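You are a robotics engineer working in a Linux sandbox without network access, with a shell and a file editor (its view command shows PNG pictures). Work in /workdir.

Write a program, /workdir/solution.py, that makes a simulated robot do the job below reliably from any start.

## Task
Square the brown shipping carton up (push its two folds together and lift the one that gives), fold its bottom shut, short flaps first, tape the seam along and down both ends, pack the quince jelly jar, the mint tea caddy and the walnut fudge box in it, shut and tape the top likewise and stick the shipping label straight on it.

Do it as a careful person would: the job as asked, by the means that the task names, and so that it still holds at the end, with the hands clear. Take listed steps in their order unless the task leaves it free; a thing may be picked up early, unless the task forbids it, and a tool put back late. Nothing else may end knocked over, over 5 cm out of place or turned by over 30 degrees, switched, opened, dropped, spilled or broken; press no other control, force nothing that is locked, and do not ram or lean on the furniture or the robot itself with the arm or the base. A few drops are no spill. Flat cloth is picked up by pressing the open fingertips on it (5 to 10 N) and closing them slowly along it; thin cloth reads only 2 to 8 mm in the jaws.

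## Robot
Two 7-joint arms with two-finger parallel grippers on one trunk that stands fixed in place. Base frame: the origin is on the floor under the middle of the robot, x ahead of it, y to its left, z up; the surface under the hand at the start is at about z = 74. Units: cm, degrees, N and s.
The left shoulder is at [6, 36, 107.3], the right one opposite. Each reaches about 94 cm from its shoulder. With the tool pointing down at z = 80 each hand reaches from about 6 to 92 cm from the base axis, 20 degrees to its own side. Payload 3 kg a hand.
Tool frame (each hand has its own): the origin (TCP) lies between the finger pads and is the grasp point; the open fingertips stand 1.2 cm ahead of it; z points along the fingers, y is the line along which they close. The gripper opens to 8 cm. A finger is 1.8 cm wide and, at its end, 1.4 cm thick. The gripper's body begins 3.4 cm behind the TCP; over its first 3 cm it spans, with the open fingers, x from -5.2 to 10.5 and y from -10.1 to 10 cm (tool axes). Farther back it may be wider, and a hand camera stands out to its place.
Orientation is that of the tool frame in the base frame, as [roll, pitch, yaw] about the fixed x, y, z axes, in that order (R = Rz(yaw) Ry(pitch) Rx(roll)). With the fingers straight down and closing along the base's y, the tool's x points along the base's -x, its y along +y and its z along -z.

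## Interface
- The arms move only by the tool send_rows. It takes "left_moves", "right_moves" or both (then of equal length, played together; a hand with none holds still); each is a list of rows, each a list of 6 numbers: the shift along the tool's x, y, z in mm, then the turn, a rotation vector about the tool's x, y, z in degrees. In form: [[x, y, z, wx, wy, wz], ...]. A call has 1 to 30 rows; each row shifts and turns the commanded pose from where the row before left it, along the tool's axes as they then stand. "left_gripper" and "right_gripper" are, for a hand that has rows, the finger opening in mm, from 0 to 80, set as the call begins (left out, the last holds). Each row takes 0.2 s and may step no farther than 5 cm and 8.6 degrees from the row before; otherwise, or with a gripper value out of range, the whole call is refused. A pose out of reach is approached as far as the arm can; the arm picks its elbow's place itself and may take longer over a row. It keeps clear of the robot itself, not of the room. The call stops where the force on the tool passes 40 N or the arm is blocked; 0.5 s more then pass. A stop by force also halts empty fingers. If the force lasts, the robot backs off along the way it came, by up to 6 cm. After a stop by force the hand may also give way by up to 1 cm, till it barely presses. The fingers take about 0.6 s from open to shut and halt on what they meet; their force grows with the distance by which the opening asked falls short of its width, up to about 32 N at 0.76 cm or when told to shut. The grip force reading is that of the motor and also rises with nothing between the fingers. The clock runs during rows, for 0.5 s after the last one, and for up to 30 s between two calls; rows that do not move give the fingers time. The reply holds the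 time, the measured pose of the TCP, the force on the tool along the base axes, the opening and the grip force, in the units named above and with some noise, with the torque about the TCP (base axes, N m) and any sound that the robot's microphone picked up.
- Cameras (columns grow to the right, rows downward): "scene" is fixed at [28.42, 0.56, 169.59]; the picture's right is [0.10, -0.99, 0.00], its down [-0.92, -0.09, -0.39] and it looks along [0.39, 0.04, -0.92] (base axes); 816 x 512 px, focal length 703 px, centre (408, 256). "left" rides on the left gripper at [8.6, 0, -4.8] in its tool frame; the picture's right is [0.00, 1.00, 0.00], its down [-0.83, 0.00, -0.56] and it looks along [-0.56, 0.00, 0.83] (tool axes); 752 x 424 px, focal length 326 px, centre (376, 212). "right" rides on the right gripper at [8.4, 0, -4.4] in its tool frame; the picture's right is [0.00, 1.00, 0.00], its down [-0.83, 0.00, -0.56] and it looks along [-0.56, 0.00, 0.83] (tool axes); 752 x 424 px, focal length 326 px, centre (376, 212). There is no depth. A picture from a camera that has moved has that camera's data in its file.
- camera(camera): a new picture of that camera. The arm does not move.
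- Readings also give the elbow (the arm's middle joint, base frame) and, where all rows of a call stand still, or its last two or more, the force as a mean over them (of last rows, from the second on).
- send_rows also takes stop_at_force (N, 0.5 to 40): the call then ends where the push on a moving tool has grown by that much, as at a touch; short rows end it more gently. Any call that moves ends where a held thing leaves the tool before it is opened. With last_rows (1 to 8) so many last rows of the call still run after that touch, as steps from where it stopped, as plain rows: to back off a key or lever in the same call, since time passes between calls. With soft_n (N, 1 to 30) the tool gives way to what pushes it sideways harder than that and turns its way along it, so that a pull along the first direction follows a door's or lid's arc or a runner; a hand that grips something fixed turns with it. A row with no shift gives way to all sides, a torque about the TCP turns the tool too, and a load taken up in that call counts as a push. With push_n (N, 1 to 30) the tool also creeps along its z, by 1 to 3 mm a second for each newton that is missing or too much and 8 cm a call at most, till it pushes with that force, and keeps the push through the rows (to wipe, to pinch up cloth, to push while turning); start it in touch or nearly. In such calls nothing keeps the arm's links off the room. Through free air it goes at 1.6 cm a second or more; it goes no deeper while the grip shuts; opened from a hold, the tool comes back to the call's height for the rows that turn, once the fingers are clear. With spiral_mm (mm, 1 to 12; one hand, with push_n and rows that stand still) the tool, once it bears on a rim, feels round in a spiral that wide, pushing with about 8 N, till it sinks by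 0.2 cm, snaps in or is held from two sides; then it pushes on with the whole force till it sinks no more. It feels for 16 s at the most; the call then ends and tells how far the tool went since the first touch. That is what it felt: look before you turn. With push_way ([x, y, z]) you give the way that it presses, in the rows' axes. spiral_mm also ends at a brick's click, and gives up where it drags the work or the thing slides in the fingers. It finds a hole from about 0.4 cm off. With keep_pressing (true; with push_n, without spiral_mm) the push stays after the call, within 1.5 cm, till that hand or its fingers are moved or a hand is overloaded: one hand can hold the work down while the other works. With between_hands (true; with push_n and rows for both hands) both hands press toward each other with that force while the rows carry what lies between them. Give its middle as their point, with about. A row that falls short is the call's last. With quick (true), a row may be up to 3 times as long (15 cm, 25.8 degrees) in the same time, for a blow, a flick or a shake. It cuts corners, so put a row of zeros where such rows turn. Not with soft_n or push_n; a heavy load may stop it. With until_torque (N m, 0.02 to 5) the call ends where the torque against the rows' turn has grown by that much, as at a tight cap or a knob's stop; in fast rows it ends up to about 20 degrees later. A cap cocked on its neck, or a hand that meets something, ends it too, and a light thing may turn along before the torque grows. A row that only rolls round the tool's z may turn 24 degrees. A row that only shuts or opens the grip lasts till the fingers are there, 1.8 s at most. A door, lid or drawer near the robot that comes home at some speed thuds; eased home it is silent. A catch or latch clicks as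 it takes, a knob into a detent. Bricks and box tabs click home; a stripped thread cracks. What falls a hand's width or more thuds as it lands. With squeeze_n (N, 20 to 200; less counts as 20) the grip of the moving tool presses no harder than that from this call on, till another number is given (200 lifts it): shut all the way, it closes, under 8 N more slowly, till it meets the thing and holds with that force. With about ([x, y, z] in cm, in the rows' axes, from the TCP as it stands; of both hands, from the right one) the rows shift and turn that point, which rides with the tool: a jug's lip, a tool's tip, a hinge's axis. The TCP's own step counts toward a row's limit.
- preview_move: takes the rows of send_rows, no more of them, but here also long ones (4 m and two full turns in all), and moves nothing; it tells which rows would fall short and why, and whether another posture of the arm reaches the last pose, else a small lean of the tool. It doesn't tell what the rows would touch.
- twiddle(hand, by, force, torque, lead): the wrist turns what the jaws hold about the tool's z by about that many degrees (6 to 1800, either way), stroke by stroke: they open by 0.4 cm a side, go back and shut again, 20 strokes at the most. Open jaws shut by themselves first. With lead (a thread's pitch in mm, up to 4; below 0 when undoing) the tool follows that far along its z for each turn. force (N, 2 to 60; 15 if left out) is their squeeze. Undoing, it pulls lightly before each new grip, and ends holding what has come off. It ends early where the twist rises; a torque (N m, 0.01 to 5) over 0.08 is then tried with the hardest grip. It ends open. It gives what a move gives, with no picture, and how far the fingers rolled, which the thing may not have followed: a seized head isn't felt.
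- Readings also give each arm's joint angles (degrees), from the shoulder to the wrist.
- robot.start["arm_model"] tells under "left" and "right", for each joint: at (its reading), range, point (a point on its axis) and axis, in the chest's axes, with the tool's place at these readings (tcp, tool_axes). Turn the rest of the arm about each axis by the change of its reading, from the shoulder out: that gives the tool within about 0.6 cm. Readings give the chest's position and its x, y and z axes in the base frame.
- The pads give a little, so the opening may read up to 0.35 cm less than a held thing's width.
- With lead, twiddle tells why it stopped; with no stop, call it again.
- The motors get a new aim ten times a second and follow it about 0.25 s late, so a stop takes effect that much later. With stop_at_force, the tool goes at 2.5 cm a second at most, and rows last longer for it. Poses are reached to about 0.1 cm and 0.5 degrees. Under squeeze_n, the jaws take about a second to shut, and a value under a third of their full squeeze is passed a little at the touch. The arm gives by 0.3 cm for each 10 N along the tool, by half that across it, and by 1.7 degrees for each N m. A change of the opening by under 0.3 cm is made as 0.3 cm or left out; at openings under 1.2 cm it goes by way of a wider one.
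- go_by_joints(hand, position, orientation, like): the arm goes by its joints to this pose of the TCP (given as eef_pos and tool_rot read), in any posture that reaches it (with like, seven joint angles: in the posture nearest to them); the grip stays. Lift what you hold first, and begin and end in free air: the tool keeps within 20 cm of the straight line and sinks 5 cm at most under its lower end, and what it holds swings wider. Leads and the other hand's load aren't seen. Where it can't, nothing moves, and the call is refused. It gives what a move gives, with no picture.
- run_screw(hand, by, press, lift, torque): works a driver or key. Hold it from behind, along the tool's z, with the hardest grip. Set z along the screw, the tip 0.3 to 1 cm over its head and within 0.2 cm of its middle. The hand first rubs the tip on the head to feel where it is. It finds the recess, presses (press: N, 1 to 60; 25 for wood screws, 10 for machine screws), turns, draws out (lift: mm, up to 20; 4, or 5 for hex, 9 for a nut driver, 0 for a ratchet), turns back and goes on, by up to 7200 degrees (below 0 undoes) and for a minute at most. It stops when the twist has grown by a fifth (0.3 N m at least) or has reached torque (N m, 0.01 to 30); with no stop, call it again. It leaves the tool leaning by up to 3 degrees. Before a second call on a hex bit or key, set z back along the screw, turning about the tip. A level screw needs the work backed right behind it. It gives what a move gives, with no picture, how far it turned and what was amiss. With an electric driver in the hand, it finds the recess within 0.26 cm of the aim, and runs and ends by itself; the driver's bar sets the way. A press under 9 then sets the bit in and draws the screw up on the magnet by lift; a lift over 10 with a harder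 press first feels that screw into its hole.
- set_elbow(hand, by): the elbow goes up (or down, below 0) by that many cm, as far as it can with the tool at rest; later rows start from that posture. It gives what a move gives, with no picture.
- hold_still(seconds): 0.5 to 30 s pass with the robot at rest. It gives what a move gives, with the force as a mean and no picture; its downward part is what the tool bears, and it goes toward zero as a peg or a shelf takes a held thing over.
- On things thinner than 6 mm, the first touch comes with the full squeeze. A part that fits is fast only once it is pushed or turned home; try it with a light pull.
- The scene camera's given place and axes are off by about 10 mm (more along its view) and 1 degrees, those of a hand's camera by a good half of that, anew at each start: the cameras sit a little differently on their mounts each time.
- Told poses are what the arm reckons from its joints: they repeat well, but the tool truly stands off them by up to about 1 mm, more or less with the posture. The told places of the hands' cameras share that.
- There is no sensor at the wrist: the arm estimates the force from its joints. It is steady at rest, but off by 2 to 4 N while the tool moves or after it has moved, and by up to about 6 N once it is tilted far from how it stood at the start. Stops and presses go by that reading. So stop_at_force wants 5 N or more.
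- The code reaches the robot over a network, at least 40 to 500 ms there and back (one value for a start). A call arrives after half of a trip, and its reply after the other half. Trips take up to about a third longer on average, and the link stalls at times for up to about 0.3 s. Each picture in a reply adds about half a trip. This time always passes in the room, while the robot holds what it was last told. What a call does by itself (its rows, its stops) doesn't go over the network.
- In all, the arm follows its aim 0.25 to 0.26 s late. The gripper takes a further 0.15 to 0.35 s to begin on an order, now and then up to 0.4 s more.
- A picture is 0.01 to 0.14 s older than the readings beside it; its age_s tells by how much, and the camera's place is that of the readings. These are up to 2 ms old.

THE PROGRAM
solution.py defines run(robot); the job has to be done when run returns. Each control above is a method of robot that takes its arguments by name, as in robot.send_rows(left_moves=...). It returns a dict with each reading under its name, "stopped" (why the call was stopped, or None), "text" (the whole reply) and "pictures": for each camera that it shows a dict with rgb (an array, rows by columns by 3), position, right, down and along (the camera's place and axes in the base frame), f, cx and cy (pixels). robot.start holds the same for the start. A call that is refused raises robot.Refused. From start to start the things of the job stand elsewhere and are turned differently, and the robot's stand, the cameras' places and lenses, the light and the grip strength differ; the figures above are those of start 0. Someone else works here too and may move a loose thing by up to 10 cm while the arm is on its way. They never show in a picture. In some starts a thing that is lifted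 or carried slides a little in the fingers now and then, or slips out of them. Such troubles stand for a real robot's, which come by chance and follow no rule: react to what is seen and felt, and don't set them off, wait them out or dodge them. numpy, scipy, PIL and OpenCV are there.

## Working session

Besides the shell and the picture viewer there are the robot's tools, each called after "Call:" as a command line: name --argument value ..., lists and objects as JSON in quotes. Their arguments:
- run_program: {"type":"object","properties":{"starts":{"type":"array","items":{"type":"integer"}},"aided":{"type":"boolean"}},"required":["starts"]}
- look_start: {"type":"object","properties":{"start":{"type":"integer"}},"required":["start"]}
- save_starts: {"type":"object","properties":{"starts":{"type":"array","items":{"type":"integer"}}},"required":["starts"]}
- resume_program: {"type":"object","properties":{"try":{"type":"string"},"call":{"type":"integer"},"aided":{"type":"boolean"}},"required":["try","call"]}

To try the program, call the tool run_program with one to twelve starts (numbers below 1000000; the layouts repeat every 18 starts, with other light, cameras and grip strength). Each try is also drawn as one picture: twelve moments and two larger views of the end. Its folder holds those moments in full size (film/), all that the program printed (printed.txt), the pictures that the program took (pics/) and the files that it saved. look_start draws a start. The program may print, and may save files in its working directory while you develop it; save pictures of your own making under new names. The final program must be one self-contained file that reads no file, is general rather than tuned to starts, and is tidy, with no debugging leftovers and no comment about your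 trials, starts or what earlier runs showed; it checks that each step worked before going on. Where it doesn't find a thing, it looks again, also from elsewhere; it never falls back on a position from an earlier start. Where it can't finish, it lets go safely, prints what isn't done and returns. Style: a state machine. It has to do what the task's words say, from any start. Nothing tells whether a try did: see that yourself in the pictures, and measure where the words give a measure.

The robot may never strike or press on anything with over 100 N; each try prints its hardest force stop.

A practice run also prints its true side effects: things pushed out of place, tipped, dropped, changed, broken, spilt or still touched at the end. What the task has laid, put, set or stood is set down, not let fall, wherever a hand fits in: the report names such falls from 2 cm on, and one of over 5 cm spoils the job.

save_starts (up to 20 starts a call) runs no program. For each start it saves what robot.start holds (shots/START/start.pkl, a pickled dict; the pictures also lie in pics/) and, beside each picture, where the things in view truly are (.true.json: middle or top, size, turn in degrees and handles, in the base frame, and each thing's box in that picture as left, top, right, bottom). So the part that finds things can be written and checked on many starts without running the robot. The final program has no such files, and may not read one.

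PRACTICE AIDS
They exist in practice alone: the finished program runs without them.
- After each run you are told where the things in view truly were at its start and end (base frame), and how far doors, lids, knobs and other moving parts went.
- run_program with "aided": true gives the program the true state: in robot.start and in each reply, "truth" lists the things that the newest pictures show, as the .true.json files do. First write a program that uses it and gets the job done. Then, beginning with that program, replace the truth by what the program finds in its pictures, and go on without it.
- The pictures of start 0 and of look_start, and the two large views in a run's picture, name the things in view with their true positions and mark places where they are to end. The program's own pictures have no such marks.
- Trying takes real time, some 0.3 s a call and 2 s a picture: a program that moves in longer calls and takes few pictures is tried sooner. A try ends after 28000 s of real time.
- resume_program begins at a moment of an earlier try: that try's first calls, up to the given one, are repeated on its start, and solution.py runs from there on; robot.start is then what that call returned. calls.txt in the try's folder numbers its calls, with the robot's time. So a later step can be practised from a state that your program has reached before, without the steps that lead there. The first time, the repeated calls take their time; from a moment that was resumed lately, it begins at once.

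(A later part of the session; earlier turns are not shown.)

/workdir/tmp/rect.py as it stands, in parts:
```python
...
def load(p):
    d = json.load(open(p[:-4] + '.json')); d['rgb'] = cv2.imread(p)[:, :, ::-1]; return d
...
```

View /workdir/tmp/m.png

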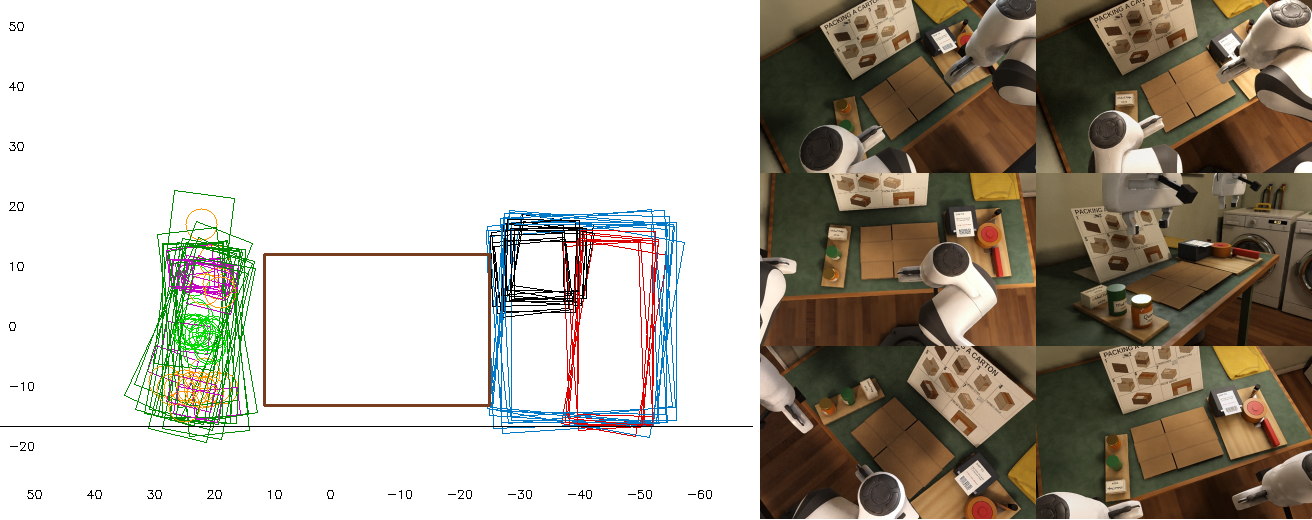

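```bash
cd /workdir && for r in 055 056 057 058 059 060 061 062 063 064; do d=$(ls -d runs/${r}_*); echo $d $(stat -c '%w' $d | cut -c12-19) $(stat -c '%y' $d/film.png | cut -c12-19) $(stat -c '%y' $d/printed.txt | cut -c12-19); done; ls -la --time-style=full-iso dev/q[3-7].py dev/l?.py | cut -c40-; du -sh runs; df -h /workdir | tail -1; python - <<'EOF'
import pickle
d=pickle.load(open('/workdir/shots/0/start.pkl','rb')); print(d.keys()); print(d['arm_model']['left'])
EOF
cat runs/024_start0/printed.txt | cut -c1-170 | head -20;  cat runs/025_start0/printed.txt | cut -c1-170 | head -24
```

```text
runs/055_start0 09:15:08 00:00:00 09:21:55
runs/056_start0 09:24:04 00:00:00 09:27:53
runs/057_start0 09:36:19 00:00:00 09:38:21
runs/058_start0 09:40:18 00:00:00 09:44:04
runs/059_start0 09:46:13 00:00:00 09:50:10
runs/060_start0 09:51:54 00:00:00 09:55:29
runs/061_start0 09:59:05 00:00:00 10:01:52
runs/062_start0 10:03:18 00:00:00 10:06:25
runs/063_start0 10:07:40 00:00:00 10:10:19
runs/064_start0 10:12:24 00:00:00 10:13:51
9 10:03:10.647623788 +0000 dev/l1.py
9 10:12:11.935936638 +0000 dev/l2.py
9 09:40:09.360361025 +0000 dev/q3.py
9 09:36:01.953006326 +0000 dev/q4.py
9 09:46:03.155252769 +0000 dev/q5.py
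9 09:51:44.856061032 +0000 dev/q6.py
9 09:58:55.759722985 +0000 dev/q7.py
570M	runs
/dev/vda        252G  2.0G   80G   3% /
dict_keys(['stopped', 'text', 't', 'left_eef_pos', 'left_tool_rot', 'left_ft_force', 'left_wrist_torque', 'left_grip_width', 'left_gripper_force', 'left_joint angles', 'left_elbow', 'right_eef_pos', 'right_tool_rot', 'right_ft_force', 'right_wrist_torque', 'right_grip_width', 'right_gripper_force', 'right_joint angles', 'right_elbow', 'chest position', 'chest axes', 'pictures', 'arm_model'])
{'at': [-1.08, -15.62, 4.71, 133.66, 1.45, 61.97, 2.89], 'range': [[-164.0, 164.0], [-99.0, 99.0], [-164.0, 164.0], [6.0, 174.0], [-164.0, 164.0], [-33.0, 179.0], [-209.0, 119.0]], 'point': [[6.0, 36.0, 0.0], [6.0, 36.0, 0.0], [-2.51, 35.84, 30.43], [5.42, 35.31, 32.65], [43.13, 33.27, 21.85], [43.13, 33.27, 21.85], [51.91, 32.84, 11.14]], 'axis': [[0.0, 0.0, -1.0], [-0.0189, 0.9998, 0.0], [0.2692, 0.0051, -0.9631], [0.0603, 0.9979, 0.0221], [-0.8812, 0.0428, 0.4707], [0.0484, 0.9988, -0.0002], [0.0008, 0.0001, 1.0]], 'slides': [False, False, False, False, False, False, False], 'tcp': [51.9, 32.84, 1.14], 'tool_axes': [[-1.0, -0.002, 0.0008], [-0.002, 1.0, -0.0001], [-0.0008, -0.0001, -1.0]]}
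dragged C[57.4,13.1,74.2] y-90 t0 W -,-,2 B 0,-,0,- T 0,-,0,- |L 52.0,33.0,108.0 F -1.1,-0.3,0.8 |R 52.0,-33.1,108.0 F 1.0,1.3,-2.0
 t 19.2 | l [57.47, 25.68, 92.02] [-179.9, 0.2, -89.9] F[-0.7, -0.6, 1.3] w3.99 q[-0.1, 9.0, 11.4, 132.0, -3.2, 39.2, 103.8] | r [56.41, -14.61, 90.01] [179.8, -0.3, -89.
down C[57.4,13.1,74.2] y-90 t0 W -,178,2 B 0,-,0,0 T 0,-,0,0 |L 57.4,25.8,75.5 F 0.1,0.3,-0.1 |R 56.4,-14.6,75.3 F 1.9,-0.2,1.9
push C[57.4,13.1,74.2] y-90 t0 W -,178,2 B 0,-,0,0 T 0,-,0,0 |L 57.4,25.0,75.5 F -0.3,1.4,0.0 |R 56.5,-13.8,75.3 F 0.2,0.2,-0.9
load C[57.5,13.1,74.2] y-90 t0 W -,178,2 B 0,-,0,0 T 0,-,0,0 |L 57.5,25.0,75.5 F -1.4,26.8,3.9 |R 56.5,-13.7,75.3 F -2.0,-25.3,4.0
arc 3 C[57.5,13.1,74.2] y-90 t0 W -,178,2 B 0,-,0,0 T 0,-,0,0 |L 57.5,24.9,75.7 F -0.4,28.8,0.0 |R 56.5,-13.8,75.3 F 1.0,-24.3,1.7
arc 5 C[57.5,13.1,74.6] y-90 t2 W -,176,3 B 0,-,0,0 T 0,-,0,0 |L 57.5,24.9,76.4 F 0.6,28.6,-0.1 |R 56.5,-13.8,75.3 F 0.4,-24.7,1.4
arc 7 C[57.5,13.1,75.0] y-90 t4 W -,174,5 B 0,-,0,0 T 0,-,0,0 |L 57.5,24.9,77.1 F -0.3,29.5,1.4 |R 56.5,-13.8,75.3 F 0.3,-24.9,1.8
arc 10 C[57.5,13.2,75.5] y-90 t7 W -,171,8 B 0,-,0,0 T 0,-,0,0 |L 57.5,24.9,78.2 F 0.2,22.7,1.4 |R 56.5,-13.7,75.3 F -0.1,-23.1,2.1
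arc 16 C[57.5,13.1,76.6] y-90 t13 W -,165,14 B 0,-,0,0 T 0,-,0,0 |L 57.5,24.6,80.3 F -0.5,18.9,1.7 |R 56.5,-13.6,75.3 F -0.1,-20.4,1.1
arc 24 C[57.5,13.0,78.0] y-90 t20 W -,158,21 B 0,-,0,0 T 0,-,0,0 |L 57.5,24.1,83.1 F 0.5,14.5,3.0 |R 56.5,-13.3,75.3 F 0.1,-15.4,-0.5
arc 35 C[57.5,12.2,79.9] y-90 t31 W -,147,32 B 0,-,0,0 T 0,-,0,0 |L 57.5,22.4,86.8 F -0.8,14.9,5.4 |R 56.5,-13.3,75.3 F -0.5,-15.8,0.3
arc 45 C[57.6,11.2,81.4] y-90 t41 W -,136,43 B 0,-,0,0 T 0,-,0,0 |L 57.6,20.2,89.9 F -0.7,12.5,8.1 |R 56.5,-13.3,75.3 F 0.0,-14.6,-0.2
arc 52 C[57.6,10.3,82.4] y-90 t48 W -,129,50 B 0,-,0,0 T 0,-,0,0 |L 57.6,18.3,91.9 F -2.5,16.4,11.0 |R 56.5,-13.3,75.3 F -0.7,-14.1,-0.8
STOP stopped in row 16 (right hand): the force on the tool passed its limit at 4
shift C[62.0,20.4,82.5] y-90 t48 W 47,132,47 B 0,0,0,0 T 0,-,0,0 |L 62.0,28.5,91.9 F -1.0,2.8,0.3 |R 61.0,-3.2,75.3 F 0.9,0.1,-0.5
tilt C[62.3,21.3,82.8] y-90 t51 W 53,126,53 B 0,0,0,0 T 0,-,0,0 |L 62.2,28.9,92.6 F -0.3,12.1,12.3 |R 61.6,-2.1,75.6 F -1.5,-13.0,-0.2
arc 60 C[62.6,20.3,83.8] y-91 t60 W 62,117,62 B 0,0,0,0 T 0,-,0,0 |L 62.7,26.6,94.5 F -2.6,6.8,7.2 |R 61.5,-1.7,75.7 F 1.5,-6.9,-1.8
arc 70 C[62.6,18.6,84.6] y-91 t70 W 73,106,73 B 0,0,0,0 T 0,-,0,0 |L 62.6,23.0,96.1 F -2.0,4.4,8.5 |R 61.5,-1.7,75.7 F 1.8,-6.1,-2.0
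arc 78 C[62.6,17.6,85.1] y-91 t79 W 81,98,81 B 0,0,0,0 T 0,-,0,0 |L 62.7,20.3,97.0 F -1.5,5.7,7.6 |R 61.6,-1.7,75.6 F 2.0,-6.8,-2.8
arc 85 C[62.7,17.1,85.3] y-91 t87 W 89,91,89 B 0,0,0,0 T 0,-,0,0 |L 62.7,18.3,97.4 F -1.6,3.9,9.1 |R 61.5,-1.6,75.6 F 2.3,-4.9,-2.8
STOP stopped in row 4 (left hand): the force on the tool passed its limit at 49 
slide C[62.8,17.0,85.3] y-91 t88 W 88,91,88 B 0,0,0,0 T 0,-,0,0 |L 62.8,18.1,97.4 F -1.5,2.3,4.4 |R 61.6,-1.7,75.6 F 0.9,-0.3,-1.8
down C[62.8,17.0,85.3] y-91 t88 W 88,91,88 B 0,0,0,0 T 0,-,0,0 |L 62.8,18.1,97.5 F -0.1,1.7,1.7 |R 61.6,-1.7,75.6 F 0.2,0.1,-1.0
press C[62.8,17.0,85.3] y-91 t88 W 88,91,88 B 0,0,0,0 T 0,-,0,0 |L 62.8,18.1,97.4 F -0.9,2.5,7.5 |R 61.6,-1.7,75.6 F 0.5,0.6,-1.0
right off C[62.8,17.0,85.3] y-91 t88 W 88,91,88 B 0,0,0,0 T 0,-,0,0 |L 62.8,18.1,97.4 F -1.2,2.1,7.8 |R 61.5,-4.7,76.6 F 1.0,0.9,0.4
right away C[62.8,17.0,85.3] y-91 t88 W 88,91,88 B 0,0,0,0 T 0,-,0,0 |L 62.8,18.1,97.4 F -1.7,1.7,7.4 |R 52.1,-33.6,107.6 F 1.9,1.9,-0.2
over 95 C[62.8,15.7,85.3] y90 t95 W 95,85,95 B 0,0,0,0 T 0,-,0,0 |L 62.8,15.5,97.4 F -2.5,0.6,9.6 |R 52.1,-33.5,107.5 F 2.4,2.0,0.0
over 105 C[62.7,13.7,85.0] y89 t106 W 105,74,105 B 0,0,0,0 T 0,-,0,0 |L 62.7,11.4,96.7 F -3.6,-0.7,9.4 |R 52.1,-33.5,107.5 F 2.5,2.0,0.2
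over 115 C[62.8,12.4,84.2] y90 t118 W 117,62,117 B 0,0,0,0 T 0,-,0,0 |L 62.8,8.0,95.1 F -1.0,-0.5,4.1 |R 52.1,-33.5,107.5 F 2.1,1.3,0.6
over 125 C[62.8,10.7,83.2] y90 t128 W 127,52,127 B 0,0,0,0 T 0,-,0,0 |L 62.8,4.6,93.0 F -0.3,0.1,0.4 |R 52.1,-33.5,107.5 F 1.8,1.2,0.1
over 135 C[62.8,9.1,82.8] y90 t140 W 135,45,135 B 0,0,0,0 T 0,-,0,0 |L 62.8,1.4,91.1 F -1.3,-0.2,10.6 |R 52.1,-33.5,107.5 F 1.6,2.1,0.0
back 125 C[62.8,10.8,83.4] y90 t128 W -,53,126 B 0,0,0,0 T 0,-,0,0 |L 62.8,4.8,93.3 F -0.9,0.3,-0.4 |R 52.1,-33.5,107.5 F 1.8,2.2,-0.4
back 115 C[62.8,12.5,84.3] y90 t117 W -,63,117 B 0,0,0,0 T 0,-,0,0 |L 62.8,8.2,95.3 F -0.6,1.3,0.7 |R 52.1,-33.5,107.5 F 2.6,1.5,-0.8
back 105 C[62.8,14.4,84.9] y90 t107 W -,72,107 B 0,0,0,0 T 0,-,0,0 |L 62.8,11.8,96.7 F -0.6,0.9,-1.0 |R 52.1,-33.5,107.5 F 2.0,1.1,-0.4
back 95 C[62.8,16.3,85.3] y90 t97 W -,83,97 B 0,0,0,0 T 0,-,0,0 |L 62.7,15.7,97.3 F -1.0,0.1,1.2 |R 52.1,-33.5,107.5 F 1.6,1.2,0.1
back 88 C[62.8,17.6,85.4] y-132 t90 W -,90,89 B 0,0,0,0 T 0,-,0,0 |L 62.8,18.4,97.5 F -1.6,-0.5,2.0 |R 52.1,-33.5,107.5 F 1.7,1.0,0.0
free C[62.8,19.9,85.1] y-90 t78 W -,102,78 B 0,-,0,0 T 0,-,0,- |L 52.0,33.0,108.0 F 0.1,0.1,-0.3 |R 52.1,-33.5,107.5 F 1.5,0.2,-0.3
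```

```bash
cd /workdir && cat > tmp/layouts.py <<'EOF'
import json, numpy as np
def layout(s):
    T={}
    for c in ('scene','left','right'):
        for t in json.load(open(f'/workdir/shots/{s}/pics/000_{c}.true.json'))['things']: T[t['name']]=t
    if 'brown shipping carton' in T: c=np.array(T['brown shipping carton']['centre'][:2])
    else: c=np.array(T['brown shipping carton back wall']['centre'][:2])+[0,15]
    return c,T
def outline(t,n=60):
    a=np.radians(t['yaw']); u=np.array([np.cos(a),np.sin(a)]); v=np.array([-u[1],u[0]]); p=np.array(t['centre'][:2])
    if 'jar' in t['name'] or 'caddy' in t['name']:
        k=np.linspace(0,6.283,n); return p+2.7*np.c_[np.cos(k),np.sin(k)]
    P=[p+i*u*t['size'][0]/2+j*v*t['size'][1]/2 for i,j in ((1,1),(1,-1),(-1,-1),(-1,1),(1,1))]
    return np.vstack([np.linspace(P[i],P[i+1],n) for i in range(4)])
if __name__=='__main__':
  for s in range(18):
    c,T=layout(s); o=lambda n: outline(T[n])-c if n in T else np.zeros((0,2))
    def ext(P,x0,x1,f): 
        P=P[(P[:,0]>x0)&(P[:,0]<x1)]; return round(float(f(P[:,1])),1) if len(P) else None
    G=np.vstack([o(n) for n in ('quince jelly jar','mint tea caddy')])
    print(s,'mail: flat',ext(o('mailing board'),-20,5.3,np.max),'fing',ext(o('mailing board'),-12,-4.5,np.max),'| giftboard flat',ext(o('gift board'),-20,5.3,np.min),'fing',ext(o('gift board'),-11,-3.5,np.min),'cyl body',ext(G,-17.5,3,np.min),'box',ext(G,-10,-4.5,np.min),'fudge',ext(o('walnut fudge box'),-17.5,3,np.min),'feeder x',o('label feeder')[:,0].min().round(1) if 'label feeder' in T else None, 'leaf', np.round(np.array(T['carton leaflet']['centre'][:2])-c,1) if 'carton leaflet' in T else None)
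  for s in range(18):
    c,T=layout(s)
    if 'carton leaflet' in T: print(T['carton leaflet']); break
  print([T[n] for n in T if 'gift' in n or 'mailing' in n])
EOF
python tmp/layouts.py
```

```text
0 mail: flat -26.9 fing -27.6 | giftboard flat 18.4 fing 19.4 cyl body None box None fudge 20.2 feeder x 2.8 leaf None
1 mail: flat -26.7 fing -26.8 | giftboard flat 15.9 fing 16.3 cyl body 18.5 box 18.9 fudge None feeder x None leaf None
2 mail: flat None fing None | giftboard flat 16.8 fing 20.3 cyl body 20.4 box None fudge 22.2 feeder x 5.8 leaf None
3 mail: flat -25.9 fing -26.2 | giftboard flat 14.0 fing 14.4 cyl body 16.8 box 16.8 fudge None feeder x 4.4 leaf None
4 mail: flat None fing None | giftboard flat 12.4 fing 12.9 cyl body 15.6 box 15.6 fudge None feeder x None leaf None
5 mail: flat -26.2 fing -26.5 | giftboard flat 15.7 fing 15.8 cyl body 18.5 box 18.5 fudge None feeder x 3.9 leaf None
6 mail: flat -29.9 fing -29.9 | giftboard flat 16.7 fing 18.4 cyl body 20.1 box 21.9 fudge None feeder x 5.2 leaf None
7 mail: flat None fing None | giftboard flat 16.1 fing 20.1 cyl body 21.2 box 25.2 fudge None feeder x 2.1 leaf None
8 mail: flat -28.2 fing -28.2 | giftboard flat 13.8 fing 14.4 cyl body 17.6 box 18.4 fudge 15.3 feeder x 4.8 leaf None
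9 mail: flat None fing None | giftboard flat 16.0 fing 17.3 cyl body 19.2 box 20.5 fudge None feeder x 5.1 leaf None
10 mail: flat None fing None | giftboard flat 14.8 fing 15.2 cyl body 17.4 box 17.9 fudge None feeder x 2.9 leaf None
11 mail: flat -27.2 fing -28.2 | giftboard flat 17.4 fing 19.1 cyl body 20.9 box 22.7 fudge None feeder x 4.5 leaf None
12 mail: flat None fing None | giftboard flat 17.0 fing 17.1 cyl body 19.4 box 19.4 fudge None feeder x 4.1 leaf None
13 mail: flat -28.7 fing -29.2 | giftboard flat 14.4 fing 16.6 cyl body 18.5 box None fudge 19.2 feeder x 5.9 leaf None
14 mail: flat -26.2 fing -26.4 | giftboard flat 18.2 fing 18.2 cyl body 20.5 box 20.5 fudge None feeder x 5.0 leaf None
15 mail: flat -26.8 fing -26.9 | giftboard flat 15.0 fing 17.2 cyl body 19.6 box 19.9 fudge 16.8 feeder x None leaf None
16 mail: flat -28.2 fing -28.2 | giftboard flat 16.7 fing 19.4 cyl body 21.0 box 23.9 fudge None feeder x 6.4 leaf None
17 mail: flat None fing None | giftboard flat 13.9 fing 15.5 cyl body 17.8 box 18.2 fudge 18.2 feeder x None leaf None
[{'name': 'gift board', 'centre': [71.1, 37.0, 74.6], 'size': [10.0, 29.0, 1.2], 'yaw': 79.0, 'tilt': 0, 'foot_top_z': [74.0, 75.2], 'box': [564, 206, 746, 347]}]
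```

```bash
cd /workdir && ls dev tmp runs | head -150 && cat dev/lib0.py
```

```text
dev:
c1.py
c2.py
c3.py
e1.py
e2.py
e3.py
e4.py
e5.py
e6.py
e7.py
e8.py
f1.py
f2.py
f3.py
f4.py
f5.py
f6.py
f7.py
f8.py
g1.py
g2.py
h1.py
h2.py
h3.py
h4.py
h5.py
h6.py
kin.py
l1.py
l2.py
lib0.py
lib1.py
lib2.py
p1.py
q1.py
q2.py
q3.py
q4.py
q5.py
q6.py
q7.py
s1.py
s2.py
s3.py
s4.py
t1.py
t2.py
t3.py
t4.py
t5.py
t6.py
t7.py
tools.py

runs:
002_start1
003_start0
004_start6
005_start14
006_start14
007_start6
008_start6
009_start6
010_start6
011_start6
012_start6
013_start6
014_start0
015_start0
016_start0
017_start0
018_start6
019_start6
020_start6
021_start0
022_start6
023_start0
024_start0
025_start0
026_start0
027_start0
028_start0
029_start0
030_start0
031_start0
032_start0
033_start0
034_start0
035_start0
036_start0
037_start0
038_start0
039_start0
040_start0
041_start0
042_start0
043_start0
044_start0
045_start0
046_start0
047_start0
048_start0
049_start0
050_start0
051_start0
052_start0
053_start0
054_start0
055_start0
056_start0
057_start0
058_start0
059_start0
060_start0
061_start0
062_start0
063_start0
064_start0

tmp:
a.png
h1.py
k1.py
k2.py
k3.py
k4.py
lay.py
layouts.py
m.png
m1.png
m2.png
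mont.py
rect.py
import math
import numpy as np
import cv2
from scipy.spatial.transform import Rotation as Rot

def unit(v):
    v = np.asarray(v, float)
    return v / np.linalg.norm(v)

def rot(axis, deg):
    return Rot.from_rotvec(unit(axis) * math.radians(deg)).as_matrix()

def pose(p, R):
    T = np.eye(4); T[:3, :3] = R; T[:3, 3] = p
    return T

def frame(z, x):
    z = unit(z); x = np.asarray(x, float); x = unit(x - z * (x @ z))
    return np.column_stack([x, np.cross(z, x), z])

DOWN = frame([0, 0, -1], [-1, 0, 0])

def between(A, B, s):
    w = Rot.from_matrix(A[:3, :3].T @ B[:3, :3]).as_rotvec()
    return pose(A[:3, 3] + s * (B[:3, 3] - A[:3, 3]), A[:3, :3] @ Rot.from_rotvec(w * s).as_matrix())

def gap(A, B):
    return (np.linalg.norm(A[:3, 3] - B[:3, 3]),
            math.degrees(Rot.from_matrix(A[:3, :3].T @ B[:3, :3]).magnitude()))

def row(A, B):
    d = A[:3, :3].T @ (B[:3, 3] - A[:3, 3]) * 10
    w = np.degrees(Rot.from_matrix(A[:3, :3].T @ B[:3, :3]).as_rotvec())
    return [float(v) for v in (*d, *w)]

HEARD = []
def heard():
    s = ' '.join(HEARD).replace('heard:', ''); del HEARD[:]; return s
class Bot:
    def __init__(s, robot):
        s.r = robot; s.last = robot.start; s.truth = {}
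        s.note(robot.start)
        s.cmd = {h: s.at(h) for h in ('left', 'right')}
    def note(s, rep):
        s.last = rep; HEARD.extend(l for l in rep.get('text', '').split(chr(10)) if 'heard' in l)
        for t in rep.get('truth', []) or []:
            if isinstance(t, dict): s.truth[t['name']] = t
        return rep
    def at(s, h):
        return pose(s.last[h + '_eef_pos'], Rot.from_euler('xyz', s.last[h + '_tool_rot'], degrees=True).as_matrix())
    def path(s, left=None, right=None, lg=None, rg=None, **kw):
        P = {h: p for h, p in (('left', left), ('right', right)) if p is not None}
        n = max(len(p) for p in P.values())
        for h in P: P[h] = list(P[h]) + [P[h][-1]] * (n - len(P[h]))
        for i in range(0, n, 30):
            a = dict(kw)
            for h, p in P.items():
                q = [s.cmd[h]] + p[i:i + 30]
                a[h + '_moves'] = [row(q[k], q[k + 1]) for k in range(len(q) - 1)]
                s.cmd[h] = q[-1]
            if lg is not None: a['left_gripper'] = lg
            if rg is not None: a['right_gripper'] = rg
            rep = s.note(s.r.send_rows(**a))
            if rep['stopped']:
                'changed by' in rep['stopped'] or print('STOP', rep['stopped'][:75])
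                for h in P: s.cmd[h] = s.at(h)
                break
            if any(gap(s.cmd[h], s.at(h))[0] > 3.5 for h in P) or 'short' in rep['text']:
                print('SHORT', [l[:110] for l in rep['text'].split(chr(10)) if 'short' in l])
                for h in P: s.cmd[h] = s.at(h)
                break
        return rep
    def go(s, left=None, right=None, step=4.0, turn=8.0, hold=0, **kw):
        G = {h: p for h, p in (('left', left), ('right', right)) if p is not None}
        n = 1
        for h, T in G.items():
            d, a = gap(s.cmd[h], T); n = max(n, math.ceil(d / step), math.ceil(a / turn))
        return s.path(**{h: [between(s.cmd[h], T, (k + 1) / n) for k in range(n)] + [T] * hold for h, T in G.items()}, **kw)
    def cam(s, c):
        last = s.last; rep = s.note(s.r.camera(camera=c)); s.last = dict(last, truth=rep.get('truth'))
        return rep['pictures'][c]
    def show(s, tag=''):
        L = s.last
        print(tag, 't', L['t'], *[f"| {h[0]} {L[h+'_eef_pos']} {L[h+'_tool_rot']} F{L[h+'_ft_force']} w{L[h+'_grip_width']} q{L[h+'_joint angles']}" for h in ('left', 'right')])

def cam_pose(eye, target, up_hint):
    """Tool pose that puts the hand camera at eye, looking at target."""
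    a = unit(np.subtract(target, eye))
    d = np.asarray(up_hint, float); d = unit(d - a * (d @ a))
    Rc = np.column_stack([np.cross(d, a), d, a])
    Rt = np.column_stack([[0, 1, 0], unit([-0.827, 0, -0.562]), unit([-0.562, 0, 0.827])])
    R = Rc @ Rt.T
    return pose(np.asarray(eye) - R @ np.array([8.5, 0, -4.6]), R)


ORDER = ['right wall', 'back wall', 'left wall'] + [f'{w} {e} flap' for e in ('bottom', 'top') for w in ('left', 'right', 'front', 'back')]
def carton_state(b):
    T = {t['name']: t for t in b.last.get('truth', [])}
    c = T.get('brown shipping carton')
    s = f"C{c['centre']} y{c['yaw']:g} t{c['tilt']}".replace(', ', ',') if c else 'C?'
    v = [('%d' % T['brown shipping carton ' + n]['now']) if 'brown shipping carton ' + n in T else '-' for n in ORDER]
    return s + ' W ' + ','.join(v[:3]) + ' B ' + ','.join(v[3:7]) + ' T ' + ','.join(v[7:])

def brief(b, tag=''):
    L = b.last
    f = lambda v: ','.join('%.1f' % x for x in v)
    snd = [l for l in L['text'].split('\n') if 'sound' in l or 'hear' in l]
    print(tag, carton_state(b), '|L', f(L['left_eef_pos']), 'F', f(L['left_ft_force']), '|R', f(L['right_eef_pos']), 'F', f(L['right_ft_force']), *snd)

def place(R, p_tool, p_world):
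    return pose(np.asarray(p_world, float) - R @ np.asarray(p_tool, float), R)
def shifted(T, d):
    return pose(T[:3, 3] + np.asarray(d, float), T[:3, :3])
def ang(b, n='left wall'):
    return b.truth['brown shipping carton ' + n]['now']

def gun_state(b):
    g = b.truth.get('red tape gun')
    return {k: v for k, v in g.items() if k not in ('name', 'size')} if g else None
def others(b):
    return [t for t in b.last.get('truth', []) if 'tape' in t['name'] and 'gun' not in t['name']]

def resumed(robot):
    b = Bot.__new__(Bot); b.r = robot; b.truth = {}; b.note(robot.start); b.note(robot.hold_still(seconds=0.5))
    b.cmd = {h: b.at(h) for h in ('left', 'right')}
    return b

UP = np.array([0, 0, 1.])
def clamp_pose(c, a, o, half, al=28):
    out = {}
    for h, s in (('left', 1), ('right', -1)):
        z = -s * a * math.cos(math.radians(al)) - o * math.sin(math.radians(al))
        out[h] = place(frame(z, o), [0.7, 0, 1.2], np.asarray(c) + s * a * half)
    return out
def both(P):
    return {h: [p[h] for p in P] for h in ('left', 'right')}
def look(b):
    b.cam('scene')

def part(b, n):
    return np.array(b.truth['brown shipping carton ' + n]['centre'])
def wall(b):
    T = {t['name']: t for t in b.last.get('truth', [])}
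    for n, f in (('left wall', 0), ('right wall', 0), ('back wall', 1)):
        if 'brown shipping carton ' + n in T:
            v = T['brown shipping carton ' + n]['now']; return 180 - v if f else v
PARK = dict(left=pose([52, 33, 108], DOWN), right=pose([52, -33, 108], DOWN))

def cframe(b):
    """Carton frame from truth (standing): origin at wall-height centre, x along seam (far), y left, z up."""
    f = np.array(b.truth['brown shipping carton']['centre']); k = part(b, 'back wall')
    yaw = math.radians(b.truth['brown shipping carton']['yaw'])
    ex = np.array([math.cos(yaw), math.sin(yaw), 0]); ex *= np.sign(ex[0])
    return pose((f + k) / 2, np.column_stack([ex, np.cross(UP, ex), UP]))
```

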